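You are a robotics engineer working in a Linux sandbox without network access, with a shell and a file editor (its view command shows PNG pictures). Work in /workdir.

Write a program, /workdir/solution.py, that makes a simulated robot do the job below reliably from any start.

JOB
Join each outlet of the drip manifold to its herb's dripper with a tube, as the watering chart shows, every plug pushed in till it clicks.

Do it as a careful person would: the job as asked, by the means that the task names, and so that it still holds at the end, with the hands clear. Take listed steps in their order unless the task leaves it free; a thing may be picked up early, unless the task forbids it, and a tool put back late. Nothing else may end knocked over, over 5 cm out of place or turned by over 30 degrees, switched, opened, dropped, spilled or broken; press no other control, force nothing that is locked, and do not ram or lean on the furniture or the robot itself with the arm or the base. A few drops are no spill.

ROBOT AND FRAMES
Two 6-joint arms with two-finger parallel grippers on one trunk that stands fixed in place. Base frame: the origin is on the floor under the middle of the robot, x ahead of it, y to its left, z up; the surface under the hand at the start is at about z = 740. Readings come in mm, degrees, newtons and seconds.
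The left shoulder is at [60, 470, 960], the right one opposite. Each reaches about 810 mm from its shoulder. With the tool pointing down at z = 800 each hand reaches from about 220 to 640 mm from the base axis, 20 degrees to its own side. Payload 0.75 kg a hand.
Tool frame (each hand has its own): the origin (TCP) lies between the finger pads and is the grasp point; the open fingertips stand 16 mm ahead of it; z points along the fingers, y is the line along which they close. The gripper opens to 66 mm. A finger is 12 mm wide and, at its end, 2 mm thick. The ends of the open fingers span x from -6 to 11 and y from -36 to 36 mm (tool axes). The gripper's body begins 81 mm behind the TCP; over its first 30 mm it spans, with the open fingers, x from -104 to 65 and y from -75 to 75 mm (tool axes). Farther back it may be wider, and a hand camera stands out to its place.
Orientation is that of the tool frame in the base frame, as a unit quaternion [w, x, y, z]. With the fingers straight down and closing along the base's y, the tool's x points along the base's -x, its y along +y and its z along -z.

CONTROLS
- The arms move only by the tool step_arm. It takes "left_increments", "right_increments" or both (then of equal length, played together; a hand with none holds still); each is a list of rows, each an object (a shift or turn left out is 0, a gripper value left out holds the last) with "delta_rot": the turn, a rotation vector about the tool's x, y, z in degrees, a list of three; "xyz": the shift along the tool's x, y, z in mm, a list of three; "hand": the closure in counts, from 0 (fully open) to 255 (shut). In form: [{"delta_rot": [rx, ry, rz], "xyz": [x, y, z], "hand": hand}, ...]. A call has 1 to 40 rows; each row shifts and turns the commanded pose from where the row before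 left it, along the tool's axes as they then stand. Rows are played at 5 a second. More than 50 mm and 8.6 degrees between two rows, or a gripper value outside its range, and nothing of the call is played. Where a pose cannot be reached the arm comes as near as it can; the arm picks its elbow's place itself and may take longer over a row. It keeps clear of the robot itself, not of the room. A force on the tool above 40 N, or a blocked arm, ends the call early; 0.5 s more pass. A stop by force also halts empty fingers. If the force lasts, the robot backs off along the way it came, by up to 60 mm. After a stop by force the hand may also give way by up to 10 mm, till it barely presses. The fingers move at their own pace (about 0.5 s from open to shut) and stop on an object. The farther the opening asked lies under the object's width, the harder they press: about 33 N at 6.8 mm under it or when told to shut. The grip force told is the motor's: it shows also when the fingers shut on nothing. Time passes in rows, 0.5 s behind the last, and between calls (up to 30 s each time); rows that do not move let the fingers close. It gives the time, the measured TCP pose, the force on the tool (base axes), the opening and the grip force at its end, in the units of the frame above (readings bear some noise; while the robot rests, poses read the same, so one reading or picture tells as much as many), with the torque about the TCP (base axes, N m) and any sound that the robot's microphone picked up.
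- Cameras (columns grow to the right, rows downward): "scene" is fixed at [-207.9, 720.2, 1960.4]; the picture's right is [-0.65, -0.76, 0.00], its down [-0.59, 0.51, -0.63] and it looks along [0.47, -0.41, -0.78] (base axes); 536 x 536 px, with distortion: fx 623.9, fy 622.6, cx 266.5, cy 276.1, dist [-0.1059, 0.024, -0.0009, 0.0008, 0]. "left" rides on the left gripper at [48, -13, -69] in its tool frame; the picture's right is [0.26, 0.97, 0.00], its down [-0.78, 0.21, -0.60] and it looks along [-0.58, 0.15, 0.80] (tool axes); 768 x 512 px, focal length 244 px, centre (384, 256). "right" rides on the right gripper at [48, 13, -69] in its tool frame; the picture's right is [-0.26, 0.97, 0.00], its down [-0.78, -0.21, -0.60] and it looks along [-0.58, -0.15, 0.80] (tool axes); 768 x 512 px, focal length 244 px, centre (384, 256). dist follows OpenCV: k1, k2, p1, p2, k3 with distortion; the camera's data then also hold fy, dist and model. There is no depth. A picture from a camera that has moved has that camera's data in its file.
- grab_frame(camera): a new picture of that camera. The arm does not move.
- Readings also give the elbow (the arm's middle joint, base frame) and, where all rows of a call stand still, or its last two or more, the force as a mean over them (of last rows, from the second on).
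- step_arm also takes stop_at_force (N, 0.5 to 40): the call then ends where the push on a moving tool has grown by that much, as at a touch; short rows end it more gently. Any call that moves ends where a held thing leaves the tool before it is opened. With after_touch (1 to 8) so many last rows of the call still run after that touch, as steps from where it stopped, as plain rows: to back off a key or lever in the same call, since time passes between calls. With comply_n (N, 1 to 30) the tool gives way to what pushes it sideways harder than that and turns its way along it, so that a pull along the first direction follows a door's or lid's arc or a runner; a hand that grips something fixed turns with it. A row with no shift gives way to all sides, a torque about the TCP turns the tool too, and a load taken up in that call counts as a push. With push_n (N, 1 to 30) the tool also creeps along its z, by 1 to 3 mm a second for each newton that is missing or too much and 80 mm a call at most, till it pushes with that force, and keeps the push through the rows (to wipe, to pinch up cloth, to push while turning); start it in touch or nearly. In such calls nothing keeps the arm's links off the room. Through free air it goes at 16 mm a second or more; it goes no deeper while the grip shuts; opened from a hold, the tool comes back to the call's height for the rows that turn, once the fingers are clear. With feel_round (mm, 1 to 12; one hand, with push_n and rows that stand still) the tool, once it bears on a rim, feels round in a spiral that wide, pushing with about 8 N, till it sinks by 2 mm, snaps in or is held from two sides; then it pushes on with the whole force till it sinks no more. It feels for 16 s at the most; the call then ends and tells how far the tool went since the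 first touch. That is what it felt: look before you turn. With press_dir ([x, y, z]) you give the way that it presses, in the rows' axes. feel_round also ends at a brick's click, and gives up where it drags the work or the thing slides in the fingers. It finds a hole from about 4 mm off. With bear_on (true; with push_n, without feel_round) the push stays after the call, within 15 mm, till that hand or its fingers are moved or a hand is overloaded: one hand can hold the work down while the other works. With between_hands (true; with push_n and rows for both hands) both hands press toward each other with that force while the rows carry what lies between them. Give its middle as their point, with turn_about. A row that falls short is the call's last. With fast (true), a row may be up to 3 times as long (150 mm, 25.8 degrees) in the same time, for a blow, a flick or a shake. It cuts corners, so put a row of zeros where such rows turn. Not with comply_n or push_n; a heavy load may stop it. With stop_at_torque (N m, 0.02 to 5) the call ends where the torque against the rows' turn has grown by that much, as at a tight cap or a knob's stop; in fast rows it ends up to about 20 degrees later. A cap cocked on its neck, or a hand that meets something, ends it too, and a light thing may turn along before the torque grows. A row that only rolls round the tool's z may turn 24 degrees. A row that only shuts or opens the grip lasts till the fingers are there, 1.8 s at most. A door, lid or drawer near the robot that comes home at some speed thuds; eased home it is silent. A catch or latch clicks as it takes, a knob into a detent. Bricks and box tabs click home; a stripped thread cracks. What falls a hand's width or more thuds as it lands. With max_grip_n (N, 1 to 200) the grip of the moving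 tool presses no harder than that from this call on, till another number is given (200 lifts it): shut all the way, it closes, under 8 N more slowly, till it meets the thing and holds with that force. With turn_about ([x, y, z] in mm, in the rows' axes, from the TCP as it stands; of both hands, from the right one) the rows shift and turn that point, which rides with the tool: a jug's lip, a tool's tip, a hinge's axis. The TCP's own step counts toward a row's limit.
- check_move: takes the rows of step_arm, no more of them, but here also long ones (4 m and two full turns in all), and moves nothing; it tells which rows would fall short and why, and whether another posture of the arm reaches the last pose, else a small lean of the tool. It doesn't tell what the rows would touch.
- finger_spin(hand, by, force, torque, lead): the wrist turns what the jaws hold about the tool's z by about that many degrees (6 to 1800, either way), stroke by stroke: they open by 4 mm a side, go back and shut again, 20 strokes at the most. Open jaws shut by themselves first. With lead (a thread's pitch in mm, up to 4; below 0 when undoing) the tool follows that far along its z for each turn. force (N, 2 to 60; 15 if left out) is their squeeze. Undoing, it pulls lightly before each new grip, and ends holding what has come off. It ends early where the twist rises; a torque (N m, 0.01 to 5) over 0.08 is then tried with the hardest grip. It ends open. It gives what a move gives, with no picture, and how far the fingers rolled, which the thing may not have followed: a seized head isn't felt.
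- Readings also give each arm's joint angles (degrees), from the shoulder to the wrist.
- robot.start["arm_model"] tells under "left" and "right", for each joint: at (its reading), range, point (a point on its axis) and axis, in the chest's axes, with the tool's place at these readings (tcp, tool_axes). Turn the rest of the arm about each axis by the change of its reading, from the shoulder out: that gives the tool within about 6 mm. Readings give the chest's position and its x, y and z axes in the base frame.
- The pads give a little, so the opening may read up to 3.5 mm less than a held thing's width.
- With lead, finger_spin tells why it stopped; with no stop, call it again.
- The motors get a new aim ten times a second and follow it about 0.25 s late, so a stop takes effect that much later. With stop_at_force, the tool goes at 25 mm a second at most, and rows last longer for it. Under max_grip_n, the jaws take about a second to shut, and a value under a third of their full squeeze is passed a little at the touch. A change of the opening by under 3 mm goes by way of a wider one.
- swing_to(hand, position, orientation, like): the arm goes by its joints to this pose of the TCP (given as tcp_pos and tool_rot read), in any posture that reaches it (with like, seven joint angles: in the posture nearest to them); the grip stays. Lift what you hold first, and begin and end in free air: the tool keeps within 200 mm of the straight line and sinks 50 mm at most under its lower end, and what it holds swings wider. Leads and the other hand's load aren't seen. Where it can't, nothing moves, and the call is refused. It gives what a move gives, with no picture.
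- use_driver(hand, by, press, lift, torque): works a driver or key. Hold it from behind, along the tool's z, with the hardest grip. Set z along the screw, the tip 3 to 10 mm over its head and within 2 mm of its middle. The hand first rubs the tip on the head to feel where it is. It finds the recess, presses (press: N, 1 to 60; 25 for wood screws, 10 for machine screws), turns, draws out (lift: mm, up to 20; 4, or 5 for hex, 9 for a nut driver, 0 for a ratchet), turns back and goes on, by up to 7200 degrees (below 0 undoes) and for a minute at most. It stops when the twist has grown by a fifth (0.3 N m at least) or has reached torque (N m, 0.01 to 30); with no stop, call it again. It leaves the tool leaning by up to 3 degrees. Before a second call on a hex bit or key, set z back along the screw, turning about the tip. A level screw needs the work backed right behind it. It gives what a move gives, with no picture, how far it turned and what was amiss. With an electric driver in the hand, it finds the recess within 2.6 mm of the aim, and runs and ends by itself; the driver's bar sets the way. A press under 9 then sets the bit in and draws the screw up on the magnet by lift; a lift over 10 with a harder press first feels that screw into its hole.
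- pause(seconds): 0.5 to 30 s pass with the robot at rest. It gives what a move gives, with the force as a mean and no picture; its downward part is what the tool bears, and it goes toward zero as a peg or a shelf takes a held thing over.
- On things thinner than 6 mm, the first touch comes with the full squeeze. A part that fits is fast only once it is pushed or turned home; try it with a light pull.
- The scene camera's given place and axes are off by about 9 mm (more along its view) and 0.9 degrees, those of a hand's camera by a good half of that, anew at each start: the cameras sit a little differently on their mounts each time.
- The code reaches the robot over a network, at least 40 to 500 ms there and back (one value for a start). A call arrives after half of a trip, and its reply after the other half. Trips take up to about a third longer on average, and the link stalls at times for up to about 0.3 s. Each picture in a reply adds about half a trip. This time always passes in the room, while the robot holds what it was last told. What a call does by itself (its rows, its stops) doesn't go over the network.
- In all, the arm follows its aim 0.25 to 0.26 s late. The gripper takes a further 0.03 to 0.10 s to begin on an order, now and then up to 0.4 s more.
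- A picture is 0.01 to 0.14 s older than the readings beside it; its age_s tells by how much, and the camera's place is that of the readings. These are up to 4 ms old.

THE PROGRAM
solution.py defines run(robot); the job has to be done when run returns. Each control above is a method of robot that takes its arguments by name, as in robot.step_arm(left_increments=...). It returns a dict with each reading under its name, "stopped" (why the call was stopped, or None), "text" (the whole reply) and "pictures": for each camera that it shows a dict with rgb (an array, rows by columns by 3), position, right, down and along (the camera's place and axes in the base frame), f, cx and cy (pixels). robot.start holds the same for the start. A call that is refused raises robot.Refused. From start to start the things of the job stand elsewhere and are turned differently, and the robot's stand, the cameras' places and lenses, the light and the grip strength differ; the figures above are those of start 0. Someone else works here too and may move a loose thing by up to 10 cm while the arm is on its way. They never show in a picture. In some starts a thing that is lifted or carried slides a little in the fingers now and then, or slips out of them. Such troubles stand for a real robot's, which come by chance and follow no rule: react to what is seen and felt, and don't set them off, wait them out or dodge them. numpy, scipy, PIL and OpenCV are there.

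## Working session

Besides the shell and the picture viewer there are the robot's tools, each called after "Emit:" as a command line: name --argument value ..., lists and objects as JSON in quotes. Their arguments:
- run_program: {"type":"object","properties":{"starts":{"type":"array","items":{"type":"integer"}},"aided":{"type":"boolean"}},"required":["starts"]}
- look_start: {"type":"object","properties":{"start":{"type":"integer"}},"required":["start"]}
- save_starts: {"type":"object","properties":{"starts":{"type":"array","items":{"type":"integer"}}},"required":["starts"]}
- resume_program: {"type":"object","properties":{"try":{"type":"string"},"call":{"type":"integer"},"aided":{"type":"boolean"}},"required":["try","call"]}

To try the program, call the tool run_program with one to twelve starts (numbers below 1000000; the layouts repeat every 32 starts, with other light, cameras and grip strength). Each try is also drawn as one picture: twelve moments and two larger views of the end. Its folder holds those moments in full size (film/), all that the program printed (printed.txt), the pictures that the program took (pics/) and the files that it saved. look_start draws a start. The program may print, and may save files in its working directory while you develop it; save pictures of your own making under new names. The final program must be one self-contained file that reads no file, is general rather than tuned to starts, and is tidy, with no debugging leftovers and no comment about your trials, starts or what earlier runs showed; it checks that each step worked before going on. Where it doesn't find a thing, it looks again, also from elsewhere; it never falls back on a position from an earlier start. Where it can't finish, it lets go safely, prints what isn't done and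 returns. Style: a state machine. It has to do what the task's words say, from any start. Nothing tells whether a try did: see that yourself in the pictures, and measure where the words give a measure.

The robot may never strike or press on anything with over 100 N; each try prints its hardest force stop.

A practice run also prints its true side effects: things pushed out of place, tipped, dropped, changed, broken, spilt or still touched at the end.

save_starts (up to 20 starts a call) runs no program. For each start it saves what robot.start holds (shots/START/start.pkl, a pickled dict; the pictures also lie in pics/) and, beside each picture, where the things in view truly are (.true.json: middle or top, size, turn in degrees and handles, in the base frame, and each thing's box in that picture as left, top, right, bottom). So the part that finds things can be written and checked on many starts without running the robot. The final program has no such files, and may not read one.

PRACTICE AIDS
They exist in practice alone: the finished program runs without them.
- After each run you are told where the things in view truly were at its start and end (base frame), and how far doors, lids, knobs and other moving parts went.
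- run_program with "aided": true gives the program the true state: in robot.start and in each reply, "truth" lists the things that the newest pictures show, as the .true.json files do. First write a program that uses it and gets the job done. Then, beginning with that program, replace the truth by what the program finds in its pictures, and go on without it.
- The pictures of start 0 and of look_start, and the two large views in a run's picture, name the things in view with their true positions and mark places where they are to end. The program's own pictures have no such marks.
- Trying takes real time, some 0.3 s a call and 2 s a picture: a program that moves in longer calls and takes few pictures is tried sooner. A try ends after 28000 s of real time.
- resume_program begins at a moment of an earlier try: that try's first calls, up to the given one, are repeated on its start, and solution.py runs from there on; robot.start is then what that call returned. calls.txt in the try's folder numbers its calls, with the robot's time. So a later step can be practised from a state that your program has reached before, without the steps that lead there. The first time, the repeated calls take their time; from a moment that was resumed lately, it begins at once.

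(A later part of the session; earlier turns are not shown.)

```bash
cd /workdir; cat dev/src/c_picture.py dev/src/d_sockets.py
```

```text
# ---------------------------------------------------------------------------------- pictures

TABLE_SHADE = (1.0, 0.95, 0.895)


def camera_axes(camera):
    left, _, right = np.linalg.svd(np.array([camera["right"], camera["down"], camera["along"]]).T)
    return left @ right


def sample(image, pixels):
    """Bilinear samples of the image at an array of (column, row) pairs."""
    flat = np.asarray(pixels, np.float32).reshape(-1, 2)
    padded = np.zeros((-(-len(flat) // 512) * 512, 2), np.float32)
    padded[:len(flat)] = flat
    values = cv2.remap(image, padded.reshape(-1, 512, 2), None, cv2.INTER_LINEAR,
                       borderMode=cv2.BORDER_REPLICATE)
    return values.reshape(len(padded), -1)[:len(flat)].reshape(pixels.shape[:-1] + image.shape[2:])


def ramp(value, low, high):
    return np.clip((value - low) / (high - low), 0, 1)


def finger_outline(half_opening, side):
    """Tool-frame corners of a finger's end, each followed by a point up its edge."""
    return np.array([[7.7, 0, FINGER_TIP], [13.0, 11.3, -10], [-2.6, 0, FINGER_TIP],
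                     [-10.7, 1.9, -10]]) * [1, side, 1] + [0, side * half_opening, 0]


class Picture:
    """A hand camera's picture, with the joint readings at which it was taken."""

    def __init__(self, arm, camera):
        self.arm, self.joints, self.opening = arm, arm.joints.copy(), arm.opening
        self.rgb = np.asarray(camera["rgb"], np.float32) * arm.colour_gains
        self.focal, self.centre = float(camera["f"]), np.array([camera["cx"], camera["cy"]], float)
        self.size = np.array(self.rgb.shape[1::-1])
        self.place()

    def place(self):
        """Works out the camera's pose from the arm's present calibration."""
        self.tool_position, self.tool_axes = self.arm.true_pose(self.joints)
        self.position = self.tool_position + self.tool_axes @ self.arm.mount[0]
        self.axes = self.tool_axes @ self.arm.mount[1]

    def pixels(self, in_camera):
        return in_camera[..., :2] / np.maximum(in_camera[..., 2:], 1) * self.focal + self.centre

    def project(self, points):
        return self.pixels((points - self.position) @ self.axes)

    def ray(self, pixels):
        flat = (np.asarray(pixels, float) - self.centre) / self.focal
        return unit(np.concatenate([flat, np.ones(flat.shape[:-1] + (1,))], -1) @ self.axes.T)

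    def at_height(self, pixels, height):
        ray = self.ray(pixels)
        return self.position + ray * (height - self.position[2]) / np.minimum(ray[..., 2:], -1e-3)

    def finger_mask(self, sides=(1, -1)):
        """Where the hand's own fingers are in the picture."""
        mask = np.zeros(self.rgb.shape[:2], np.uint8)
        for side in sides:
            tip, outer, far_tip, inner = finger_outline(self.opening / 2, side)
            corners = np.array([tip, far_tip, tip + 2.3 * (outer - tip),
                                far_tip + 3.2 * (inner - far_tip),
                                tip + [12, side * 45, -60], tip + [0, side * 45, -85]])
            hull = cv2.convexHull(self.project(self.tool_position + corners @ self.tool_axes.T)
                                  .astype(np.float32))
            cv2.fillConvexPoly(mask, np.round(hull).astype(np.int32), 1)
        return mask

    def shows(self, pixels, sides=(1, -1), margin=2):
        inside = ((pixels > margin) & (pixels < self.size - 1 - margin)).all(-1)
        fingers = cv2.dilate(self.finger_mask(sides), np.ones((2 * margin + 1,) * 2, np.uint8))
        return inside & (sample(fingers.astype(np.float32), pixels) < 0.5)

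    def flatten(self, origin, across, down, columns, rows):
        """The picture of a plane, sampled from origin in steps across and down; and its mask."""
        grid = (origin + np.arange(columns)[None, :, None] * np.asarray(across, float)
                + np.arange(rows)[:, None, None] * np.asarray(down, float))
        pixels = self.project(grid)
        return sample(self.rgb, pixels), self.shows(pixels)


def calibrate_colours(arm, pictures):
    """Takes out the camera's colour cast, going by pictures that mostly show the table."""
    colours = np.vstack([picture.rgb[::4, ::4].reshape(-1, 3) for picture in pictures])
    lit = colours[((colours / arm.colour_gains).max(1) < 250)
                  & (colours.min(1) > 0.6 * np.percentile(colours.min(1), 75))]
    gains = (TABLE_SHADE / np.median(lit / lit[:, :1], 0)).astype(np.float32)
    arm.colour_gains = arm.colour_gains * gains
    for picture in pictures:
        picture.rgb *= gains


def calibrate_mount(arm, pictures):
    """Finds the camera's place on the hand from the outline of the open finger ends."""
    brightest = np.max([picture.rgb.max(2) for picture in pictures], 0)
    project = pictures[0].pixels
    told_position, told_axes = arm.told_mount
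    points, normals = [], []
    for side in (1, -1):
        corners = finger_outline(pictures[0].opening / 2, side)
        flat = project((corners - told_position) @ told_axes)
        for a, b, steps in ((0, 2, np.linspace(0.2, 0.8, 6)), (0, 1, np.linspace(0.15, 1, 10)),
                            (2, 3, np.linspace(0.1, 1, 10))):
            normal = unit(flat[b] - flat[a])[::-1] * [1, -1]
            normal *= np.sign((flat[a] - flat.mean(0)) @ normal)
            points.append(corners[a] + steps[:, None] * (corners[b] - corners[a]))
            normals.append(np.tile(normal, (len(steps), 1)))
    points, normals = np.vstack(points), np.vstack(normals)

    def outline(error):
        return project((points - told_position - error[:3]) @ (turn(error[3:]) @ told_axes))

    shifts = np.stack(np.meshgrid(*[np.arange(-16.5, 17, 1.5)] * 3), -1).reshape(-1, 3)
    guesses = project((points - told_position - shifts[:, None]) @ told_axes)
    soft = cv2.GaussianBlur(np.minimum(brightest, 150), (0, 0), 2)
    contrast = (sample(soft, guesses + 4 * normals) - sample(soft, guesses - 4 * normals)).mean(1)
    error = np.r_[shifts[contrast.argmax()], np.zeros(3)]
    for window in (6, 3):
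        steps = np.arange(-window, window + 0.01, 0.25)
        scan = outline(error)[:, None] + steps[:, None] * normals[:, None]
        rise = sample(brightest, scan + normals[:, None]) - sample(brightest, scan - normals[:, None])
        edges, clear = scan[np.arange(len(scan)), rise.argmax(1)], rise.max(1) > 25
        fit = least_squares(lambda e: np.r_[2 * clear * ((outline(e) - edges) * normals).sum(1),
                                            e / [5, 5, 5, 0.35, 0.35, 0.35]], error, loss="soft_l1")
        error = fit.x
    if (clear & (np.abs(fit.fun[:len(clear)]) < 2)).mean() < 0.75:
        raise Setback(f"the {arm.side} finger ends do not stand out in the pictures")
    arm.mount = (told_position + error[:3], turn(error[3:]) @ told_axes)


# ----------------------------------------------------------------------------------- sockets

SOCKET_RADIUS, HOLE_RADIUS = 9.0, 3.6
WORK_MIDDLE, WORK_REACH = (490.0, 70.0), (170.0, 340.0)


@dataclass(eq=False)
class Row:
    """Six sockets in a line, from left to right.

    bulk lists the boxes that make up what bears them: how far each goes ahead of the line and
    behind it, half its length, and its top. slants are the angles from square at which a hand
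    may come, the best first, and finger_room is how far it may open there. taken holds the
    numbers of the plugged sockets.
    """
    name: str
    spacing: float
    height: float
    colour: object
    bulk: tuple
    slants: tuple
    finger_room: float
    middle: np.ndarray = None
    azimuth: float = -90.0
    taken: set = field(default_factory=set)

    def sockets(self):
        steps = (np.arange(6) - 2.5) * self.spacing
        return np.r_[self.middle, self.height] + steps[:, None] * heading(self.azimuth)


def shades(rgb):
    """How far green lies under red, and blue under green, as shares of red."""
    red = rgb[..., 0] + 12
    return (rgb[..., 0] - rgb[..., 1]) / red, (rgb[..., 1] - rgb[..., 2]) / red


def brass(rgb):
    redder, yellower = shades(rgb)
    return ramp(yellower, 0.15, 0.35) * ramp(redder, -0.04, 0.03) * ramp(redder, 0.4, 0.3)


def red(rgb):
    redder, yellower = shades(rgb)
    return ramp(redder, 0.2, 0.4) * ramp(yellower, 0.14, 0.07)


def outlet_row():
    return Row("outlet", 34.0, 789.0, brass, ((48, 28, 137, 775), (9, 9, 95, 820)),
               tuple(range(0, 61, 5)), 27.0)


def dripper_row():
    return Row("dripper", 72.0, 819.0, red, ((22, 80, 227, 803), (9, 9, 190, 850), (-20, 75, 210, 880)),
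               (60, 65, 55, 70, 50, 45), 36.0)


def ring_score(image, shown, step):
    """For each place of a flattened picture, how well its edges follow circles around it."""
    image = cv2.GaussianBlur(image, (0, 0), 0.45 / step)
    across, down = (cv2.Sobel(image, cv2.CV_32F, *order, scale=1 / (8 * step))
                    for order in ((1, 0), (0, 1)))
    strength = (across ** 2 + down ** 2).sum(2) + 15 ** 2
    double_cos = (across ** 2 - down ** 2).sum(2) / strength * shown
    double_sin = 2 * (across * down).sum(2) / strength * shown
    reach = int((SOCKET_RADIUS + 2) / step)
    y, x = np.mgrid[-reach:reach + 1, -reach:reach + 1] * step
    bands = [np.exp(-0.5 * ((np.hypot(x, y) - radius) / 0.6) ** 2)
             for radius in (HOLE_RADIUS, SOCKET_RADIUS)]
    kernel = sum(band / band.sum() for band in bands) / len(bands)
    twice = 2 * np.arctan2(y, x)
    return (cv2.filter2D(double_cos.astype(np.float32), -1, kernel * np.cos(twice))
            + cv2.filter2D(double_sin.astype(np.float32), -1, kernel * np.sin(twice)))


def find_sockets(picture, row, around, reach, step=1.0):
    """Tops of such sockets within reach (along x and y) of a place, the clearest first."""
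    margin = SOCKET_RADIUS + 4
    columns, rows = (2 * int((r + margin) / step) + 1 for r in reach)
    origin = np.array([around[0] - columns // 2 * step, around[1] - rows // 2 * step, row.height])
    image, shown = picture.flatten(origin, [step, 0, 0], [0, step, 0], columns, rows)
    tinted = cv2.blur(row.colour(image) * shown.astype(np.float32), (int(26 / step) | 1,) * 2)
    score = ring_score(image, shown, step) * (tinted > 0.03)
    peaks = (score == cv2.dilate(score, np.ones((int(15 / step) | 1,) * 2))) & (score > 0.3)
    edge = int(margin / step)
    found = []
    for y, x in np.argwhere(peaks[edge:-edge, edge:-edge]) + edge:
        trim = [(line[0] - line[2]) / (2 * (line[0] - 2 * line[1] + line[2]) - 1e-9)
                for line in (score[y, x - 1:x + 2], score[y - 1:y + 2, x])]
        found.append((float(score[y, x]), origin + step * np.array([x + trim[0], y + trim[1], 0])))
    return sorted(found, key=lambda hit: -hit[0])


def whole_row(picture, row):
    """The clearest six tops that stand evenly spaced from left to right, or None."""
    hits = [hit for hit in find_sockets(picture, row, WORK_MIDDLE, WORK_REACH) if hit[0] > 0.4]
    places = np.array([place for _, place in hits])
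    best, best_score = None, 6 * 0.5
    for first in places:
        for last in places:
            span = last - first
            if abs(norm(span) / (5 * row.spacing) - 1) > 0.16 or span[1] > -0.6 * norm(span):
                continue
            gaps = np.linalg.norm(first + np.linspace(0, 1, 6)[:, None, None] * span - places, axis=2)
            score = sum(hits[i][0] for i in gaps.argmin(1))
            if gaps.min(1).max() < 0.28 * row.spacing and score > best_score:
                best, best_score = places[gaps.argmin(1)], score
    return best


def sightings(picture, row, tolerance, step=0.7):
    """The row's sockets that are seen near their places, as pairs of number and pixel."""
    seen = []
    tops = row.sockets()
    for number in np.flatnonzero(picture.shows(picture.project(tops), margin=8)):
        if unit(picture.position - tops[number])[2] > 0.42:
            hits = find_sockets(picture, row, tops[number], (tolerance, tolerance), step)
            if hits and hits[0][0] > 0.45:
                seen.append((number, picture.project(hits[0][1])))
    return seen


def adjust(arms, rows, seen):
    """Fits the joints' offsets and the rows' poses to what was seen; gives the misses in px."""
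    seen = [(picture, row, [n for n, _ in pairs], np.array([pixel for _, pixel in pairs]))
            for picture, row, pairs in seen if pairs]
    spread = np.tile([1.0, 0.3, 0.3, 2.5, 2.5, 2.5, 0.6, 0.6, 0.6], len(arms))

    def misses(values):
        for arm, own in zip(arms, values[:len(spread)].reshape(len(arms), -1)):
            arm.offsets, arm.tool_shift = own[:6].copy(), own[6:].copy()
        for row, own in zip(rows, values[len(spread):].reshape(-1, 3)):
            row.middle, row.azimuth = own[:2].copy(), own[2]
        for picture in {picture for picture, *_ in seen}:
            picture.place()
        return np.concatenate([(picture.project(row.sockets()[numbers]) - pixels).ravel()
                               for picture, row, numbers, pixels in seen])

    start = np.concatenate([np.r_[arm.offsets, arm.tool_shift] for arm in arms]
                           + [np.r_[row.middle, row.azimuth] for row in rows])
    fit = least_squares(lambda v: np.r_[misses(v), v[:len(spread)] / spread], start, loss="soft_l1")
    return np.linalg.norm(misses(fit.x).reshape(-1, 2), axis=1)


def calibrate_joints(arms, rows, pictures):
    """Finds the rows, and the offsets of the joints with which all pictures agree on them."""
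    seen = []
    for row in rows:
        for picture in pictures:
            six = whole_row(picture, row)
            if six is not None:
                row.middle, row.azimuth = six.mean(0)[:2], azimuth_of(six[-1] - six[0])
                seen.append((picture, row, list(enumerate(picture.project(six)))))
    if len({row.name for _, row, _ in seen}) < len(rows):
        raise Setback("the outlets and drippers are not all in sight")
    for tolerance in (30, 14, 8, 4, None):
        misses = adjust(arms, rows, seen)
        for picture in pictures:
            picture.place()
        if tolerance:
            distinct = [row for row in rows if row.spacing > 2 * tolerance]
            seen = ([entry for entry in seen if entry[1] not in distinct]
                    + [(picture, row, sightings(picture, row, tolerance))
                       for picture in pictures for row in distinct])
    for arm in arms:
        if sum(len(pairs) for picture, _, pairs in seen if picture.arm is arm) < 14:
            raise Setback(f"the {arm.side} camera has seen too few sockets")
    if np.percentile(misses, 80) > 1.5:
        raise Setback("the pictures of the sockets disagree")
    return misses
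```

```bash
cd /workdir; cat dev/src/e_plugs.py dev/src/g_tubes.py dev/src/h_rows.py
```

```text
# ------------------------------------------------------------------------------------- plugs

PLUG_RADIUS, PLUG_LENGTH = 7.0, 24.0
STEM_LENGTH, BOOT_LENGTH, TUBE_RADIUS = 10.0, 8.0, 3.0


@dataclass
class Plug:
    """The middle of a plug's orange body, and the direction from its tube to its stem."""
    middle: np.ndarray
    axis: np.ndarray
    quality: float = 1.0

    def along(self, distance):
        return self.middle + distance * self.axis

    def seen_from(self, position, axes):
        return Plug(axes.T @ (self.middle - position), axes.T @ self.axis, self.quality)

    def carried_by(self, position, axes):
        return Plug(position + axes @ self.middle, axes @ self.axis, self.quality)


def orange(rgb):
    """Likeness to the plugs' colour, which glare makes paler and overexposure yellower."""
    level = rgb[..., 0]
    chroma = level - rgb[..., 2]
    hue = (rgb[..., 1] - rgb[..., 2]) / np.maximum(chroma, 1)
    return (ramp(chroma / (np.minimum(level, 180) + 12), 0.3, 0.48) * ramp(level, 22, 38)
            * ramp(hue, 0.28, 0.36) * ramp(hue - 0.5 * ramp(level, 235, 252), 0.7, 0.62))


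def darkness(image):
    """How much darker than their surroundings the narrow things in a flattened picture are."""
    grey = cv2.GaussianBlur(image.mean(2), (0, 0), 1)
    return 1 - grey / (cv2.morphologyEx(grey, cv2.MORPH_CLOSE, np.ones((21, 21))) + 1)


def orange_spots(picture, least=25):
    """The pixels of each patch of the plugs' colour."""
    mask = (orange(cv2.GaussianBlur(picture.rgb, (0, 0), 0.8)) > 0.5).astype(np.uint8)
    for operation in (cv2.MORPH_CLOSE, cv2.MORPH_OPEN):
        mask = cv2.morphologyEx(mask, operation, np.ones((3, 3), np.uint8))
    count, labels, stats, _ = cv2.connectedComponentsWithStats(mask, connectivity=4)
    return [np.argwhere(labels[y:y + h, x:x + w] == i)[:, ::-1] + [x, y]
            for i, (x, y, w, h, area) in enumerate(stats) if i and area >= least]


def body_outline(plug, picture):
    """Pixels along the silhouette of the plug's body: side, stem end, side, tube end."""
    sight = picture.position - plug.middle
    height = sight @ plug.axis
    toward = sight - height * plug.axis
    grazing = np.arccos(min(PLUG_RADIUS / norm(toward), 0.9))
    toward = unit(toward)
    aside = np.cross(plug.axis, toward)
    half, line, arc = PLUG_LENGTH / 2, np.linspace(-0.85, 0.85, 9), np.linspace(-0.8, 0.8, 9)

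    def rim(end):
        faces_camera = height * end > half
        return np.pi - arc * (np.pi - grazing) if faces_camera else arc * grazing

    angles = np.r_[np.full(9, -grazing), rim(1), np.full(9, grazing), rim(-1)[::-1]]
    heights = half * np.r_[line, np.ones(9), -line, -np.ones(9)]
    return picture.project(plug.middle + heights[:, None] * plug.axis + PLUG_RADIUS
                           * (np.cos(angles)[:, None] * toward + np.sin(angles)[:, None] * aside))


def body_edges(plug, picture, window, blocked):
    """Where the orange ends, across each pixel of the outline: edges, normals and weights."""
    outline = body_outline(plug, picture)
    normals = unit(np.gradient(outline.reshape(4, 9, 2), axis=1).reshape(-1, 2)[:, ::-1] * [1, -1])
    normals *= np.sign(((outline - outline.mean(0)) * normals).sum(1))[:, None]
    steps = np.arange(-window - 3, window + 3.01, 0.5)
    colours = sample(picture.rgb, outline[:, None] + steps[:, None] * normals[:, None])
    likeness = orange(colours)
    places = np.arange(6, len(steps) - 6)
    drop = sum(likeness[:, places - k] - likeness[:, places + k] for k in (1, 2, 4, 6)) / 4
    change = np.linalg.norm(colours[:, places + 1] - colours[:, places - 1], axis=2)
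    best = (drop * (change + 10) * (1 - 0.2 * np.abs(steps[places]) / window)).argmax(1)
    each = np.arange(len(outline))
    near = colours[each[:, None], places[best][:, None] + np.arange(-5, 6)]
    contrast = near[:, 0] - near[:, -1]
    inside = ((near - near[:, -1:]) * contrast[:, None]).sum(2) / ((contrast ** 2).sum(1) + 1)[:, None]
    offset = steps[places[best]] + 0.5 * (np.clip(inside, 0, 1).sum(1) - 5.5)
    edges = outline + offset[:, None] * normals
    return edges, normals, ramp(drop[each, best], 0.25, 0.6) * picture.shows(edges, blocked, 1)


def fit_plug(guess, pictures, stiffness, windows=(6, 3, 2), blocked=(1, -1)):
    """The pose of the plug that best explains its outline in the pictures.

    stiffness(plug) gives further residuals for what is known beforehand; blocked names the
    fingers that can hide the plug. The quality is the share of the outline that was found.
    """
    first = unit(np.cross(guess.axis, np.eye(3)[np.abs(guess.axis).argmin()]))
    leans = np.radians([first, np.cross(guess.axis, first)])

    def posed(values):
        return Plug(guess.middle + values[:3], unit(guess.axis + values[3:] @ leans))

    values = np.zeros(5)
    for window in windows:
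        found = [body_edges(posed(values), picture, window, blocked) for picture in pictures]

        def residuals(trial):
            plug = posed(trial)
            return np.concatenate([2 * weights * ((body_outline(plug, picture) - edges) * normals).sum(1)
                                   for picture, (edges, normals, weights) in zip(pictures, found)]
                                  + [stiffness(plug)])

        fit = least_squares(residuals, values, loss="soft_l1", max_nfev=15, xtol=1e-3, ftol=1e-3)
        values = fit.x
    weights = np.concatenate([weights for _, _, weights in found])
    plug = posed(values)
    plug.quality = float(((weights > 0.5) & (np.abs(fit.fun[:len(weights)]) < 2.5)).mean())
    return plug


def lying_plugs(picture, around, reach):
    """Rough poses of the level plug bodies near a place; each may point either way."""
    half = int(reach) + 22
    origin = around - [half, half, 0]
    image, shown = picture.flatten(origin, [1, 0, 0], [0, 1, 0], 2 * half + 1, 2 * half + 1)
    colour = cv2.morphologyEx(orange(image) * shown.astype(np.float32), cv2.MORPH_CLOSE, np.ones((3, 3)))
    y, x = np.mgrid[-22:23, -22:23]
    azimuths, scores = np.arange(0, 180, 10), []
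    for cos, sin, _ in map(heading, azimuths):
        along, aside = np.abs(x * cos + y * sin), np.abs(y * cos - x * sin)
        body, ends, sides = (part / part.sum() for part in ((along < 12) & (aside < 6.5),
                                                            (np.abs(along - 18) < 3) & (aside < 6),
                                                            (along < 12) & (np.abs(aside - 9.5) < 1.5)))
        scores.append(cv2.filter2D(colour, -1, body - 0.6 * ends - 0.5 * sides))
    score, best = np.max(scores, 0), np.argmax(scores, 0)
    peaks = np.argwhere((score > 0.45) & (score == cv2.dilate(score, np.ones((13, 13)))))
    return [Plug(origin + [x, y, 0], heading(azimuths[best[y, x]]), score[y, x]) for y, x in peaks]


def tube_likeness(picture, plug):
    """How unbroken a dark line leaves the plug at its tube end."""
    aside = unit(np.cross(plug.middle - picture.position, plug.axis))
    image, _ = picture.flatten(plug.middle - 25 * aside, -plug.axis, aside, 60, 51)
    along = np.arange(16.0, 44.0)
    lines = [np.c_[along, 25 + shift + slope * (along - 12) + bend * (along - 12) ** 2]
             for shift in (-1, 0, 1) for slope in (-0.15, 0, 0.15) for bend in np.linspace(-0.008, 0.008, 7)]
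    dark = sample(darkness(image), np.array(lines))
    return (dark.mean(1) + dark[:, :7].mean(1) + np.percentile(dark, 10, axis=1)).max() / 3


def plugs_on_table(picture, around=None, reach=np.inf):
    """The plugs that lie on the table; if a place is given, those within reach of it."""
    height = TABLE_Z + PLUG_RADIUS
    guesses, plugs = [], []
    for pixels in orange_spots(picture, 15):
        points = picture.at_height(pixels, height)
        middle, size = points.mean(0), np.ptp(points, axis=0).max()
        if (size < 80 and norm(middle - picture.position) < 480
                and (around is None or norm(middle - around) < reach + size / 2)):
            guesses += lying_plugs(picture, middle, size / 2)
    for guess in sorted(guesses, key=lambda guess: -guess.quality):
        if all(norm(guess.middle - plug.middle) > 12 for plug in plugs):
            body = fit_plug(guess, [picture], lambda plug: [2 * (plug.middle[2] - height),
                                                            80 * plug.axis[2]], (4, 3, 2))
            behind, ahead = (tube_likeness(picture, Plug(body.middle, way * body.axis)) for way in (1, -1))
            if body.quality > 0.45 and max(behind, ahead) > 0.25:
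                sureness = ramp(abs(behind - ahead), -0.05, 0.15)
                plugs.append(Plug(body.middle, body.axis * (1 if behind > ahead else -1),
                                  body.quality * sureness))
    return plugs


def plugs_in_air(picture, expected, reach):
    """The plugs within reach of the expected one that point about as it does, the nearest first."""
    plugs = []
    for pixels in orange_spots(picture, 60):
        rays = picture.ray(pixels)
        sight = unit(rays.mean(0))
        solid_angle = ((rays @ picture.axes[:, 2]) ** 3).sum() / picture.focal ** 2
        endwise = abs(sight @ expected.axis)
        area = PLUG_RADIUS * (2 * PLUG_LENGTH * (1 - endwise ** 2) ** 0.5 + np.pi * PLUG_RADIUS * endwise)
        distance = (area / solid_angle) ** 0.5
        guess = Plug(picture.position + distance * sight, expected.axis)
        if norm(guess.middle - expected.middle) < reach + 0.25 * distance:
            plug = fit_plug(guess, [picture], lambda plug: 6 * (plug.axis - expected.axis))
            if plug.quality > 0.55 and norm(plug.middle - expected.middle) < reach:
                plugs.append(plug)
    return sorted(plugs, key=lambda plug: norm(plug.middle - expected.middle) / plug.quality)


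def sight_plug(arm, expected, reach):
    """A view of the hanging plug: the place of the camera, and the plug as seen from there."""
    for _ in range(3):
        picture = arm.look()
        found = plugs_in_air(picture, expected, reach)
        if found:
            return picture.position, found[0]
        arm.rest(1)
    raise Setback("the hanging plug is not seen")


def sight_still_plug(arm, expected, reach):
    """A view of the hanging plug once it has stopped swinging."""
    camera, plug = sight_plug(arm, expected, reach)
    for _ in range(8):
        arm.rest(0.5)
        before, (camera, plug) = plug, sight_plug(arm, expected, reach)
        if angle_between(plug.middle - camera, before.middle - camera) < 0.5:
            return camera, plug
    raise Setback("the hanging plug does not come to rest")


def merged(views):
    """One plug from several views; each tells far more across its line of sight than along it."""
    def blend(vectors, trust):
        sights = [unit(plug.middle - camera) for camera, plug in views]
        weights = [np.eye(3) - (1 - trust) * np.outer(sight, sight) for sight in sights]
        weights[-1] = 4 * weights[-1] - 3 * trust * np.outer(sights[-1], sights[-1])
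        return np.linalg.solve(sum(weights), sum(map(np.matmul, weights, vectors)))

    return Plug(blend([plug.middle for _, plug in views], 0.02),
                unit(blend([plug.axis for _, plug in views], 0.15)))


def plug_in_hand(picture, expected):
    """The pose in the tool frame of the plug between the shut fingers, from that expected."""
    pose = picture.tool_position, picture.tool_axes

    def flat_between_pads(plug):
        own = plug.seen_from(*pose)
        return np.r_[5 * own.middle[1], 150 * own.axis[1], 8 * (own.axis - expected.axis),
                     0.2 * (own.middle - expected.middle)]

    near_finger = (1 if picture.arm.mount[0][1] > 0 else -1,)
    same, slid = (fit_plug(expected.carried_by(*pose), [picture], flat_between_pads, windows, near_finger)
                  for windows in ((4, 3, 2), (14, 7, 3, 2)))
    plug = (slid if slid.quality > same.quality + 0.08 else same).seen_from(*pose)
    if plug.quality < 0.35:
        raise Setback("the plug is not clearly seen between the fingers")
    if norm(plug.middle - expected.middle) < 3 and angle_between(plug.axis, expected.axis) < 9:
        return Plug((plug.middle + expected.middle) / 2, unit(plug.axis + expected.axis), plug.quality)
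    return plug
# ---------------------------------------------------------------------------- picking up tubes

TRACE_STEP, TRACE_START, TRACE_END = 4.0, 20.0, 124.0


@dataclass
class Pick:
    """A way to grip a tube: tail is the length of tube left between the fingers and the plug."""
    plug: Plug
    point: np.ndarray
    axes: np.ndarray
    opening: float
    tail: float
    cost: float

    def pose(self, gap):
        """The tool pose at which the fingertips are this far short of the tube's middle."""
        return self.point - self.axes @ [PAD_MIDDLE, 0, FINGER_TIP + gap], self.axes


class Obstacles:
    """The boxes that a hand has to keep clear of."""

    def __init__(self, rows, chart_stand):
        self.boxes = []
        for row in rows:
            axes = about_z(row.azimuth + 90)
            for ahead, behind, half_length, top in row.bulk:
                self.boxes.append((np.r_[row.middle, 0], axes, [-ahead, -half_length, TABLE_Z],
                                   [behind, half_length, top]))
        self.boxes.append((np.r_[chart_stand[:2], TABLE_Z], about_z(chart_stand[2]) @ about_y(CHART_LEAN),
                           [0, -405, 0], [120, 20, 310]))

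    def clearance(self, points):
        gaps = []
        for origin, axes, low, high in self.boxes:
            own = (points - origin) @ axes
            gaps.append(np.linalg.norm(own - np.clip(own, low, high), axis=1).min())
        return min(gaps)


def hand_points(opening):
    """Tool-frame points on the outside of the fingers, the gripper's body and the camera."""
    fingers = [[PAD_MIDDLE + edge * (5 + 0.25 * (FINGER_TIP - z)), side * (opening / 2 + thickness), z]
               for z, thickness in ((16, 2), (0, 7), (-20, 20), (-30, 30), (-40, 38), (-60, 45), (-81, 45))
               for edge in (-1, 0, 1) for side in (-1, 1)]
    body = [[x, y, z] for x in (-111, -55, 0, 65) for y in (-55, 0, 55) for z in (-90, -135)]
    camera = [[x, y, z] for x, z in ((35, -55), (68, -52), (78, -85)) for y in (-37, 0, 37)]
    return np.array(fingers + body + camera, float)


def trace_tube(picture, plug, normal):
    """Follows the tube from the plug, in the plane through it that has this normal.

    Gives points on the tube at even steps, its direction there, and the free room beside it.
    """
    frame = np.array([-plug.axis, unit(np.cross(normal, -plug.axis))])
    centre = np.array([20, 120])
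    origin = plug.middle - (PLUG_RADIUS - TUBE_RADIUS) * normal - centre @ frame
    image, shown = picture.flatten(origin, *frame, int(TRACE_END) + 45, 2 * centre[1])
    dark = darkness(image)
    ridge = np.where(shown, cv2.GaussianBlur(ramp(dark, 0.15, 0.75), (0, 0), 1.3), 0.2).astype(np.float32)
    stuff = np.maximum(ramp(dark, 0.35, 0.55), orange(image)) * shown.astype(np.float32)

    paths = (centre + np.c_[np.full(7, TRACE_START), np.arange(-3, 4)])[:, None]
    courses, scores = np.zeros(7), -0.02 * np.arange(-3, 4) ** 2
    bends = np.radians(np.arange(-12, 13, 3))
    for _ in range(int((TRACE_END - TRACE_START) / TRACE_STEP)):
        courses = (courses[:, None] + bends).ravel()
        paths = np.repeat(paths, len(bends), 0)
        ends = paths[:, -1] + TRACE_STEP * np.c_[np.cos(courses), np.sin(courses)]
        scores = (scores[:, None] - 5 * bends ** 2).ravel() + sample(ridge, ends)
        order = np.argsort(-scores)
        cells = np.round(np.c_[ends, 15 * courses])[order]
        kept = order[np.sort(np.unique(cells, axis=0, return_index=True)[1])[:120]]
        paths, courses, scores = np.concatenate([paths, ends[:, None]], 1)[kept], courses[kept], scores[kept]
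    path = paths[0]
    tangents = unit(np.gradient(cv2.blur(path, (1, 5), borderType=cv2.BORDER_REPLICATE), axis=0))
    offsets = np.arange(6.0, 24.0)
    beside = path[:, None, None] + (np.array([offsets, -offsets])[..., None]
                                    * (tangents[:, ::-1] * [1, -1])[:, None, None])
    crowded = (sample(stuff, beside) > 0.5).any(1)
    room = np.where(crowded.any(1), offsets[crowded.argmax(1)], offsets[-1])
    room[sample(ridge, path) < 0.4] = 0
    room = cv2.erode(room[:, None], np.ones((5, 1)))[:, 0]
    return origin + path @ frame, tangents @ frame, room


def plan_pick(arm, picture, plug, obstacles):
    """The best way for this arm to grip the tube a little behind the plug, or None."""
    points, tangents, room = trace_tube(picture, plug, UP)
    tails = TRACE_START + TRACE_STEP * np.arange(len(points))
    options = [(abs(tails[i] - 56) / 25 + abs(pitch) / 25 + abs(roll) / 8 + max(17 - room[i], 0) / 3,
                i, pitch, roll)
               for i in np.flatnonzero((tails >= 44) & (tails <= TRACE_END - 10) & (room >= 8))
               for pitch in (0, 12, 24, 36, -15) for roll in (0, -10, 10, -20, 20)]
    for cost, i, pitch, roll in sorted(options):
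        opening = np.clip(room[i] + 4, 13, 24 - 0.45 * abs(roll))
        axes = about_z(azimuth_of(tangents[i])) @ turn([roll, 0, 0]) @ pointing(0, pitch)
        pick = Pick(plug, points[i], axes, opening, tails[i], cost + 4 * (1 - plug.quality))
        position = pick.pose(-TUBE_RADIUS)[0]
        if (arm.reaches(position, axes) and arm.reaches(*pick.pose(90))
                and obstacles.clearance(position + hand_points(opening) @ axes.T) > 6):
            return pick
    return None


# --------------------------------------------------------------------- keeping track of a row

SEAT_HEIGHT = PLUG_LENGTH / 2
BLOCK_HALF_LENGTH, BLOCK_TOP = 107.0, 775.0


def green(rgb):
    return ramp((rgb[..., 1] - rgb[..., 0]) / (rgb[..., 1] + 12), 0.08, 0.2)


def follow_manifold(picture, row):
    """Moves the outlets to where the picture shows them, free or plugged, and their green block."""
    free = np.array([top[:2] for score, top in find_sockets(picture, row, row.middle, (150, 215))
                     if score > 0.35]).reshape(-1, 2)
    plugged = np.array([picture.at_height(pixels.mean(0), row.height + SEAT_HEIGHT)[:2]
                        for pixels in orange_spots(picture, 60)]).reshape(-1, 2)
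    marks = [plugged if number in row.taken else free for number in range(6)]
    slack = np.array([10.0 if number in row.taken else 5.0 for number in range(6)])
    steps = (np.arange(6) - 2.5) * row.spacing
    greenness = (2 * green(cv2.GaussianBlur(picture.rgb, (0, 0), 1)) - 1) * (1 - picture.finger_mask())
    block_ends = np.array([[end * (BLOCK_HALF_LENGTH + beyond), -ahead, BLOCK_TOP] for end in (-1, 1)
                           for beyond in (-28, -21, -14, -7, 7, 14, 21, 28) for ahead in (0, 12, 22, 32)])
    on_block = np.sign(BLOCK_HALF_LENGTH - np.abs(block_ends[:, 0]))

    def agreement(middle, azimuth):
        tops = middle + steps[:, None] * heading(azimuth)[:2]
        gaps = np.array([np.linalg.norm(own - top, axis=1).min(initial=99) for own, top in zip(marks, tops)])
        pixels = picture.project(np.r_[middle, 0] + block_ends @ about_z(azimuth).T)
        inside = ((pixels > 0) & (pixels < picture.size - 1)).all(1)
        return (ramp(gaps / slack, 2, 0.6).sum() + 5 * (sample(greenness, pixels) * on_block * inside).mean()
                - 0.6 * ramp(norm(middle - row.middle), 8, 24) - abs(azimuth - row.azimuth) / 60)

    poses = [(row.middle, row.azimuth)]
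    for first, second in combinations(range(6), 2):
        for a, b in product(marks[first], marks[second]):
            azimuth = azimuth_of(b - a)
            if abs(norm(b - a) - (steps[second] - steps[first])) < 8 and abs(azimuth + 90) < 50:
                middle = (a + b - (steps[first] + steps[second]) * heading(azimuth)[:2]) / 2
                poses.append((middle, azimuth))
    scores = np.array([agreement(*pose) for pose in poses])
    best = 0 if scores[0] > scores.max() - 0.4 else scores.argmax()
    rival = max((score for score, (middle, _) in zip(scores, poses) if norm(middle - poses[best][0]) > 20),
                default=0)
    if scores[best] < max(3.5, rival + 1):
        raise Setback("the outlets are not clearly in sight")
    row.middle, row.azimuth = poses[best]
    return scores[best], rival


def socket_top(pictures, row, expected, tolerance):
    """The top of the free socket near the expected place, from the pictures that show it."""
    seen = []
    for picture in pictures:
        hits = find_sockets(picture, row, expected, (tolerance, tolerance), 0.5)
        if hits and hits[0][0] > 0.32:
            seen.append((picture, picture.project(hits[0][1])))
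    if not seen or seen[-1][0] is not pictures[-1]:
        raise Setback(f"the {row.name} is not where it was")
    return least_squares(lambda top: np.r_[np.concatenate([picture.project(top) - pixel
                                                           for picture, pixel in seen]),
                                           1.2 * (top[2] - row.height)], expected, loss="soft_l1").x


def sits_in(picture, top):
    """Whether the picture shows a plug pushed fully into the socket that has this top."""
    seated = Plug(top + SEAT_HEIGHT * UP, -UP)
    plug = fit_plug(seated, [picture], lambda plug: np.r_[0.4 * (plug.middle - seated.middle)[:2],
                                                          60 * plug.axis[:2]], (5, 3, 2))
    return plug.quality > 0.5 and norm(plug.middle - seated.middle) < 5
```

```bash
cd /workdir; cat dev/src/z_dev.py dev/off.py dev/ed.py dev/m4.py dev/lg.py dev/grips.py dev/t2.py dev/pushes.py; ls runs
```

```text
# ---- development wrapper (not part of the final program)
import pickle, traceback, sys, time as _time
np.set_printoptions(precision=1, suppress=True, linewidth=200)
RESUME = None
STOP_CALL, STOP_SETBACKS = 900, 5
_OUT = open('out.txt', 'w'); _LOG = []; _N = [0, 0, 0.0]; _T0 = _time.time()
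def say(*a): _OUT.write(' '.join(map(str, a)) + '\n'); _OUT.flush()
_print = print
def print(*a): _print(f'[{_N[0]} t={_N[2]:.0f}]', *a); say('!!', *a)
class _Proxy:
    def __init__(s, r): s.r, s.start, s.Refused, s.truth = r, r.start, r.Refused, None
    def __getattr__(s, n):
        f = getattr(s.r, n)
        def g(**k):
            r = f(**k); _N[0] += 1
            if n == 'grab_frame':
                _N[1] += 1; s.truth = r.get('truth')
            else:
                _N[2] = r['time']; t = f'{_N[0]} t={r["time"]:.0f}'
                for side in ('left', 'right'):
                    if side + '_increments' in k:
                        t += f" {side[0]}{len(k[side + '_increments'])} {np.array(r[side + '_tcp_pos']).round().astype(int)} F={np.array(r[side + '_wrist_force']).round().astype(int)} w={r[side + '_gripper_width']}"
                extra = [l for l in r['text'].split('\n') if not l.startswith(('time', 'left_', 'right_', 'chest', 'left joints', 'right joints'))]
                say(t, *extra)
                if 'push_n' in k: _print(f"[{_N[0]}] push", *[l.split('touch:')[-1] for l in extra if 'touch:' in l], r.get('heard'))
                elif r.get('heard'): _print(f"[{_N[0]}] heard", r.get('heard'))
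            return r
        return g
def _plain(v):
    if isinstance(v, Plug): return ('Plug', v.__dict__)
    return v
def _rich(v):
    return Plug(**v[1]) if isinstance(v, tuple) and v and isinstance(v[0], str) else v
def _state(job):
    d = {k: v for k, v in job.__dict__.items() if k not in ('robot', 'steps', 'advance', 'left', 'right', 'holder', 'inserter', 'outlets', 'drippers')}
    return dict(job={k: _plain(v) for k, v in d.items()}, arms={a.side: {k: _plain(v) for k, v in a.__dict__.items() if k not in ('robot', 'partner')} for a in (job.left, job.right)},
                rows=[(r.middle, r.azimuth, set(r.taken)) for r in (job.outlets, job.drippers)], holder=job.holder and job.holder.side)
def _restore(job, d):
    for k, v in d['job'].items(): setattr(job, k, _rich(v))
    for a in (job.left, job.right): a.__dict__.update({k: _rich(v) for k, v in d['arms'][a.side].items()})
    for r, v in zip((job.outlets, job.drippers), d['rows']): r.middle, r.azimuth, r.taken = v
    if d['holder']: job.holder, job.inserter = (job.left, job.right) if d['holder'] == 'left' else (job.right, job.left)
def _spy(name, fmt):
    f = globals()[name]
    def g(*a, **k):
        r = f(*a, **k); say('   ', name, fmt(r, *a, **k)); return r
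    globals()[name] = g
_pl = lambda p: f'{p.middle} {np.round(p.axis * 100).astype(int)} q={p.quality:.2f}'
_spy('plugs_in_air', lambda r, *a: '; '.join(map(_pl, r)) + ' exp ' + _pl(a[1]))
_spy('merged', lambda r, *a: _pl(r))
_spy('plug_in_hand', lambda r, *a: ' exp '.join(f'{r.middle} pitch {np.degrees(np.arctan2(r.axis[0], r.axis[2])):.0f} q={r.quality:.2f}' for r in (r, a[1])))
_spy('socket_top', lambda r, *a: f'{r} moved {r - a[2]}')
_spy('follow_manifold', lambda r, *a: f'{a[1].middle} {a[1].azimuth:.1f} {np.array(r)}')
_spy('plan_pick', lambda r, *a: _pl(a[2]) + (f' -> {r.point} tail {r.tail} open {r.opening} cost {r.cost:.1f} z {np.round(r.axes[:, 2] * 100)}' if r else ' none'))
_spy('calibrate_joints', lambda r, *a: f'n={len(r)} med={np.median(r):.2f} ' + ' '.join(str(x.offsets) for x in a[0]) + ' ' + ' '.join(f'{x.middle} {x.azimuth:.0f}' for x in a[1]))
_spy('match_labels', lambda r, *a: r)
def run(robot):
    rb = _Proxy(robot); job = Job(rb); state = State.SURVEY; states = {}
    look, settle = Arm.look, Arm.settle
    def look2(s):
        p = look(s); say(f'{_N[0]} PIC {_N[1] - 1} {s.side}', *[(*map(int, t['centre']), t['tilt']) for t in rb.truth or [] if t['name'] == 'tube plug' and t['centre'][2] > 845])
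        _LOG.append(dict(call=_N[0], side=s.side, joints=p.joints, opening=p.opening, focal=p.focal, centre=p.centre, truth=rb.truth)); return p
    def settle2(s, position, axes, *a, **k):
        settle(s, position, axes, *a, **k); say('    settled', s.position - position)
    Arm.look, Arm.settle = look2, settle2
    if RESUME:
        name, d = pickle.load(open(f'/workdir/runs/{RESUME[0]}/log.pkl', 'rb'))[1][RESUME[1]]
        _restore(job, d); state = State[name]; _N[0] = RESUME[1]
    advance = job.advance
    def advance2(state):
        if _N[0] > STOP_CALL or job.setbacks > STOP_SETBACKS: return State.DONE
        states[_N[0]] = (state.name, pickle.loads(pickle.dumps(_state(job))))
        say(f'== {state.name} call {_N[0]} outlet {job.outlet} real {_time.time() - _T0:.0f}'); return advance(state)
    job.advance = advance2
    try:
        job.run(state)
    except Exception:
        say(traceback.format_exc()); _print(traceback.format_exc()[-600:])
    states[10 ** 6] = ('DONE', _state(job))
    _print('taken', sorted(job.outlets.taken), sorted(job.drippers.taken), f'calls {_N[0]} pics {_N[1]} t {_N[2]:.0f} real {_time.time() - _T0:.0f}')
    pickle.dump((_LOG, states), open('log.pkl', 'wb'))
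# offline harness
import pickle,glob,os,sys,time,numpy as np
np.set_printoptions(precision=2,suppress=True,linewidth=200)
for f in sorted(glob.glob('/workdir/dev/src/[a-y]_*.py')): exec(compile(open(f).read(),f,'exec'))
class Fake:
    def __init__(s,start): s.start=start
    def grab_frame(s,camera): return {'pictures':{camera:s.pic}}
def survey(s,run='018'):
    rb=Fake(pickle.load(open(f'/workdir/shots/{s}/start.pkl','rb'))); A={k:Arm(rb,k) for k in('left','right')}; P=[]
    first={k:Picture(A[k],rb.start['pictures'][k]) for k in A}
    for d in pickle.load(open(f'/workdir/runs/{run}_start{s}/d.pkl','rb')):
        a=A[d['side']]; a.take_readings(d['reading']); rb.pic=d['pic']; p=a.look(); p.truth=d['truth']; P.append(p)
    calibrate_mount(A['left'],[first['left'],P[0],P[1]]); calibrate_mount(A['right'],[first['right'],P[6],P[7]])
    for k,ii in (('left',(0,1)),('right',(6,7))):
        calibrate_colours(A[k],[P[i] for i in ii])
        for i,p in enumerate(P):
            if p.arm is A[k] and i not in ii: p.rgb*=A[k].colour_gains
    for p in P: p.place()
    return A,P
def show(ims,n,sc=1,name='m'):
    ims=[np.clip(i,0,255).astype(np.uint8) for i in ims]; ims=[cv2.cvtColor(i,cv2.COLOR_GRAY2BGR) if i.ndim==2 else i[...,::-1] for i in ims]
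    h=max(i.shape[0] for i in ims); w=max(i.shape[1] for i in ims); ims=[cv2.copyMakeBorder(np.ascontiguousarray(i),0,h-i.shape[0]+2,0,w-i.shape[1]+2,0) for i in ims]
    while len(ims)%n: ims.append(ims[0]*0)
    m=np.vstack([np.hstack(ims[i:i+n]) for i in range(0,len(ims),n)])
    cv2.imwrite(f'/workdir/dev/{name}.png',cv2.resize(m,None,fx=sc,fy=sc,interpolation=cv2.INTER_AREA if sc<1 else cv2.INTER_CUBIC))
def calibrated(s,run='018',idx=(9,2,3,5,8,10,0,1,6,7)):
    A,P=survey(s,run); arms=list(A.values()); V=[P[i] for i in idx]
    O=outlet_row(); Dr=dripper_row()
    m=calibrate_joints(arms,[O,Dr],V)
    for p in P: p.place()
    return A,P,O,Dr,m
def cached(s):
    f=f'/workdir/dev/cal{s}.pkl'
    if not os.path.exists(f):
        A,P,O,Dr,m=calibrated(s)
        pickle.dump(({k:(a.offsets,a.tool_shift) for k,a in A.items()},(O.middle,O.azimuth,Dr.middle,Dr.azimuth)),open(f,'wb'))
    A,P=survey(s); c,r=pickle.load(open(f,'rb'))
    for k in A: A[k].offsets,A[k].tool_shift=c[k]
    for p in P: p.place()
    O=outlet_row(); Dr=dripper_row(); O.middle,O.azimuth,Dr.middle,Dr.azimuth=r
    return A,P,O,Dr
GOOD=(0,2,3,4,5,6,7,10,11)
class Run:
    """pictures of a dev run, with the calibration of its end"""
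    def __init__(s,name):
        s.dir=glob.glob(f'/workdir/runs/{name}')[0]; s.log,s.states=pickle.load(open(s.dir+'/log.pkl','rb'))
        s.files=[f for f in sorted(glob.glob(s.dir+'/pics/*.png'),key=lambda f:int(f.split('/')[-1].split('_')[0])) if '/000_' not in f]
        s.files=s.files[len(s.files)-len(s.log):]
        s.job=Job(Fake(pickle.load(open('/workdir/shots/0/start.pkl','rb')))); s.at(10**6)
    def at(s,call):
        d=s.states[max(k for k in s.states if k<=call)][1]; j=s.job
        for k,v in d['job'].items():
            if isinstance(v,tuple) and v and isinstance(v[0],str): v=Plug(**v[1]) if v[0]=='Plug' else State[v[1]]
            setattr(j,k,v)
        for a in (j.left,j.right): a.__dict__.update({k:Plug(**v[1]) if isinstance(v,tuple) and isinstance(v[0],str) else v for k,v in d['arms'][a.side].items()})
        for r,v in zip((j.outlets,j.drippers),d['rows']): r.middle,r.azimuth,r.taken=v
        if d['holder']: j.holder,j.inserter=(j.left,j.right) if d['holder']=='left' else (j.right,j.left)
        return j
    def pic(s,i):
        d=s.log[i]; a=getattr(s.job,d['side']); a.joints,a.opening=d['joints'],d['opening']
        p=Picture(a,dict(rgb=cv2.imread(s.files[i])[...,::-1],f=d['focal'],cx=d['centre'][0],cy=d['centre'][1]))
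        p.call=d['call']; p.truth=[t for t in d['truth'] or [] if t['name']=='tube plug']; return p
def draw(p,plug,sc=4,h=55):
    o=body_outline(plug,p); c=np.round(o.mean(0)).astype(int); c=np.clip(c,h,p.size-h)
    im=cv2.resize(p.rgb[c[1]-h:c[1]+h,c[0]-h:c[0]+h],None,fx=sc,fy=sc,interpolation=cv2.INTER_CUBIC)
    for q in (o-c+h+.5)*sc-.5: cv2.circle(im,tuple(np.round(q).astype(int).tolist()),1,(0,255,255),-1)
    return im[::-1,::-1]
def sub(f,a,b):
    f='/workdir/dev/src/'+f; s=open(f).read(); assert s.count(a)==1,(f,a,s.count(a)); open(f,'w').write(s.replace(a,b))
def cut(f,a,b,new):
    """replace from the start of a up to the start of b (None: the end)"""
    f='/workdir/dev/src/'+f; s=open(f).read(); assert s.count(a)==1,(f,a,s.count(a)); i=s.index(a); j=len(s) if b is None else s.index(b,i+1); open(f,'w').write(s[:i]+new+s[j:])
import cv2,sys,numpy as np,glob
# m4.py ncols scale run:ordinal ...
n=int(sys.argv[1]); sc=float(sys.argv[2]); ims=[]
for a in sys.argv[3:]:
    if ':' in a: run,a=a.split(':')
    d=glob.glob(f'/workdir/runs/{run.replace("_","_start")}')[0]
    fs=[f for f in sorted(glob.glob(f'{d}/pics/*.png'),key=lambda f:int(f.split('/')[-1].split('_')[0])) if '/000_' not in f]
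    im=cv2.imread(fs[int(a)])[::-1,::-1]
    im=cv2.resize(im,None,fx=sc,fy=sc,interpolation=cv2.INTER_AREA if sc<1 else cv2.INTER_CUBIC)
    cv2.putText(im,f'{run}:{a}',(5,20),0,0.6,(0,255,255),2); ims.append(im)
while len(ims)%n: ims.append(ims[0]*0)
cv2.imwrite('/workdir/dev/m.png',np.vstack([np.hstack(ims[i:i+n]) for i in range(0,len(ims),n)]))
import sys,re,glob
# lg.py run_start from to
L=open(glob.glob('/workdir/runs/'+sys.argv[1].replace('_','_start'))[0]+'/out.txt').read().split('\n')
rs=[(int(a),int(b)) for a,b in zip(sys.argv[2::2],sys.argv[3::2])]; c=0
for l in L:
    m=re.match(r'(\d+) ',l)
    if m: c=int(m[1])
    if any(a<=c<=b for a,b in rs) and not re.match(r'\d+ t=\d+$',l):
        l=re.sub(r'stopped in row \d+ \(\w+ hand\): ','STOP ',l); l=re.sub(r'; the commanded pose.*','',l); l=re.sub(r'the \w+ tool went since the first touch','went',l); l=re.sub(r' +',' ',l).replace('[ ','[').replace('it sank and bears again, or is held from two sides','sank')
        print(l[:190])
# builds grips.pkl: in-hand pictures with true pose in the tool frame (from aided runs)
exec(open('off.py').read())
import re
out=[]
for name in sys.argv[1:]:
    R=Run(name); L=open(R.dir+'/out.txt').read().split('\n')
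    seated=np.array([t['centre'] for d in R.log for t in d['truth'] or [] if t['name']=='tube plug' and t['tilt']<6 and round(t['centre'][2]) in (800,830,831)]).reshape(-1,3)
    seq=[]
    for k,l in enumerate(L):
        if l.startswith('== TAKE') or l.startswith('== UNPLUG') or 'touch:' in l:
            if seq: out.append(seq)
            seq=[]
        m=re.match(r'(\d+) PIC (\d+)',l)
        if m and 'plug_in_hand' in L[k+1]:
            j=R.at(int(m[1])); p=R.pic(int(m[2]))
            v=re.findall(r"\[([^][]*)\] pitch (-?\d+)",L[k+1]); est,exp=[(np.fromstring(a,sep=' '),float(b)) for a,b in v]
            mid=p.tool_position+p.tool_axes@est[0]
            t=min(p.truth,key=lambda t:norm(np.array(t['centre'])-mid),default=None)
            if t is None or norm(np.array(t['centre'])-mid)>16: t=None
            top=next((np.fromstring(re.search(r'\[(.*?)\]',x)[1],sep=' ') for x in L[k+1:k+4] if 'socket_top' in x),None)
            true=None
            if t and top is not None and len(seated):
                s=seated[np.linalg.norm(seated-top-11*UP,axis=1)<14]
                if len(s): true=p.tool_axes.T@(top+12*UP+t['centre']-np.median(s,0)-p.tool_position)
            hp=np.degrees(np.arccos(-p.tool_axes[2,2]))
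            seq.append(dict(run=name,i=int(m[2]),call=int(m[1]),est=est,exp=exp,hp=hp,tilt=t and t['tilt'],true=true,top=top))
res=[]
for seq in out:
    ok=[d for d in seq if d['tilt'] is not None]
    P=np.arange(25,90,.5); c=sum((np.abs(P-d['hp'])-d['tilt'])**2 for d in ok)+0*P; c2=c+0.01*(P-seq[0]['exp'][1])**2; tp=P[c2.argmin()]
    tr=[d['true'] for d in seq if d['true'] is not None]
    if not tr: continue
    tr=np.mean(tr,0); res.append((seq,tp,tr))
    print(seq[0]['run'][9:],seq[0]['i'],'o' if seq[-1]['top'] is not None and seq[-1]['top'][2]<800 else 'd','true',tr.round(1),tp,'| take',seq[0]['exp'][0],seq[0]['exp'][1],'| est',seq[-1]['est'][0],[int(d['est'][1]) for d in seq],[(round(d['hp']),d['tilt']) for d in seq])
pickle.dump(res,open('grips.pkl','wb'))
exec(open('off.py').read())
res=pickle.load(open('grips.pkl','rb')); runs={}; D=[]
for seq,tp,tr in res:
    if tp>70: continue
    for d in seq:
        R=runs.setdefault(d['run'],None) or Run(d['run']); runs[d['run']]=R
        R.at(d['call']); p=R.pic(d['i']); p.arm=type('A',(),dict(mount=p.arm.mount,side=p.arm.side))()
        D.append((p,Plug(tr*[1,0,1],about_y(tp)@UP),Plug(d['exp'][0],about_y(d['exp'][1])@UP),Plug(seq[0]['exp'][0],about_y(seq[0]['exp'][1])@UP),d))
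pickle.dump([({**p.__dict__,'arm':(p.arm.mount,p.arm.side),'rgb':p.rgb.astype(np.float16),'truth':None},t.__dict__,e.__dict__,f.__dict__,d) for p,t,e,f,d in D],open('inhand.pkl','wb'))
offs=[]; ims=[]
for k,(p,t,e,f,d) in enumerate(D):
    # keep the true range and pitch, let the bearing follow the picture
    pose=p.tool_position,p.tool_axes; w=t.carried_by(*pose); sight=unit(w.middle-p.position)
    g=fit_plug(w,[p],lambda q:np.r_[20*(q.middle-w.middle)@sight,500*(q.axis-w.axis)@sight],(6,3,2),(1 if p.arm.mount[0][1]>0 else -1,))
    ed,n,wt=body_edges(g,p,3,(1 if p.arm.mount[0][1]>0 else -1,)); o=((ed-body_outline(g,p))*n).sum(1); o[wt<.5]=np.nan
    offs.append(o)
    if k%6==1: ims.append(draw(p,g,3,52))
offs=np.array(offs).reshape(-1,4,9)
print(len(D)); print(np.nanmedian(offs,0)); print(np.nanstd(offs,0)); print(np.isfinite(offs).mean(0))
show(ims[:12],4)
import re,glob,sys,numpy as np
np.set_printoptions(precision=1,suppress=True)
for f in sorted(glob.glob(f'/workdir/runs/{sys.argv[1]}_start*/out.txt')):
    L=open(f).read().split('\n'); prev=None; top=None; grip=None; n=0
    for l in L:
        if l.startswith('== INSERT'): n=0
        if 'socket_top' in l: top=np.fromstring(re.search(r'\[(.*?)\]',l)[1],sep=' '); n+=1
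        if 'plug_in_hand' in l: grip=re.sub(' +',' ',l.split('hand')[1].split('exp')[0])
        m=re.match(r'(\d+) t=\d+ ([lr])\d+ \[(.*?)\]',l)
        if m:
            p=np.fromstring(m[3],sep=' ')
            w=re.search(r'touch: \[(.*?)\]',l)
            if w:
                w=np.fromstring(w[1],sep=','); print(f.split('/')[-2][9:],m[1],m[2],'drip' if top[2]>800 else 'out ','snap' if 'snap' in l else '----','n',n,'drift',p-prev-w,'went',w,'total',p-prev,grip)
            prev=p
002_start1
004_start0
005_start0
006_start0
007_start0
008_start0
009_start0
010_start0
011_start0
012_start0
013_start0
014_start0
015_start0
015_start1
015_start2
016_start0
017_start0
018_start0
018_start1
018_start10
018_start11
018_start2
018_start3
018_start4
018_start5
018_start6
018_start7
018_start8
018_start9
019_start0
019_start3
020_start0
020_start3
021_start0
021_start3
022_start0
022_start3
022_start4
022_start5
```

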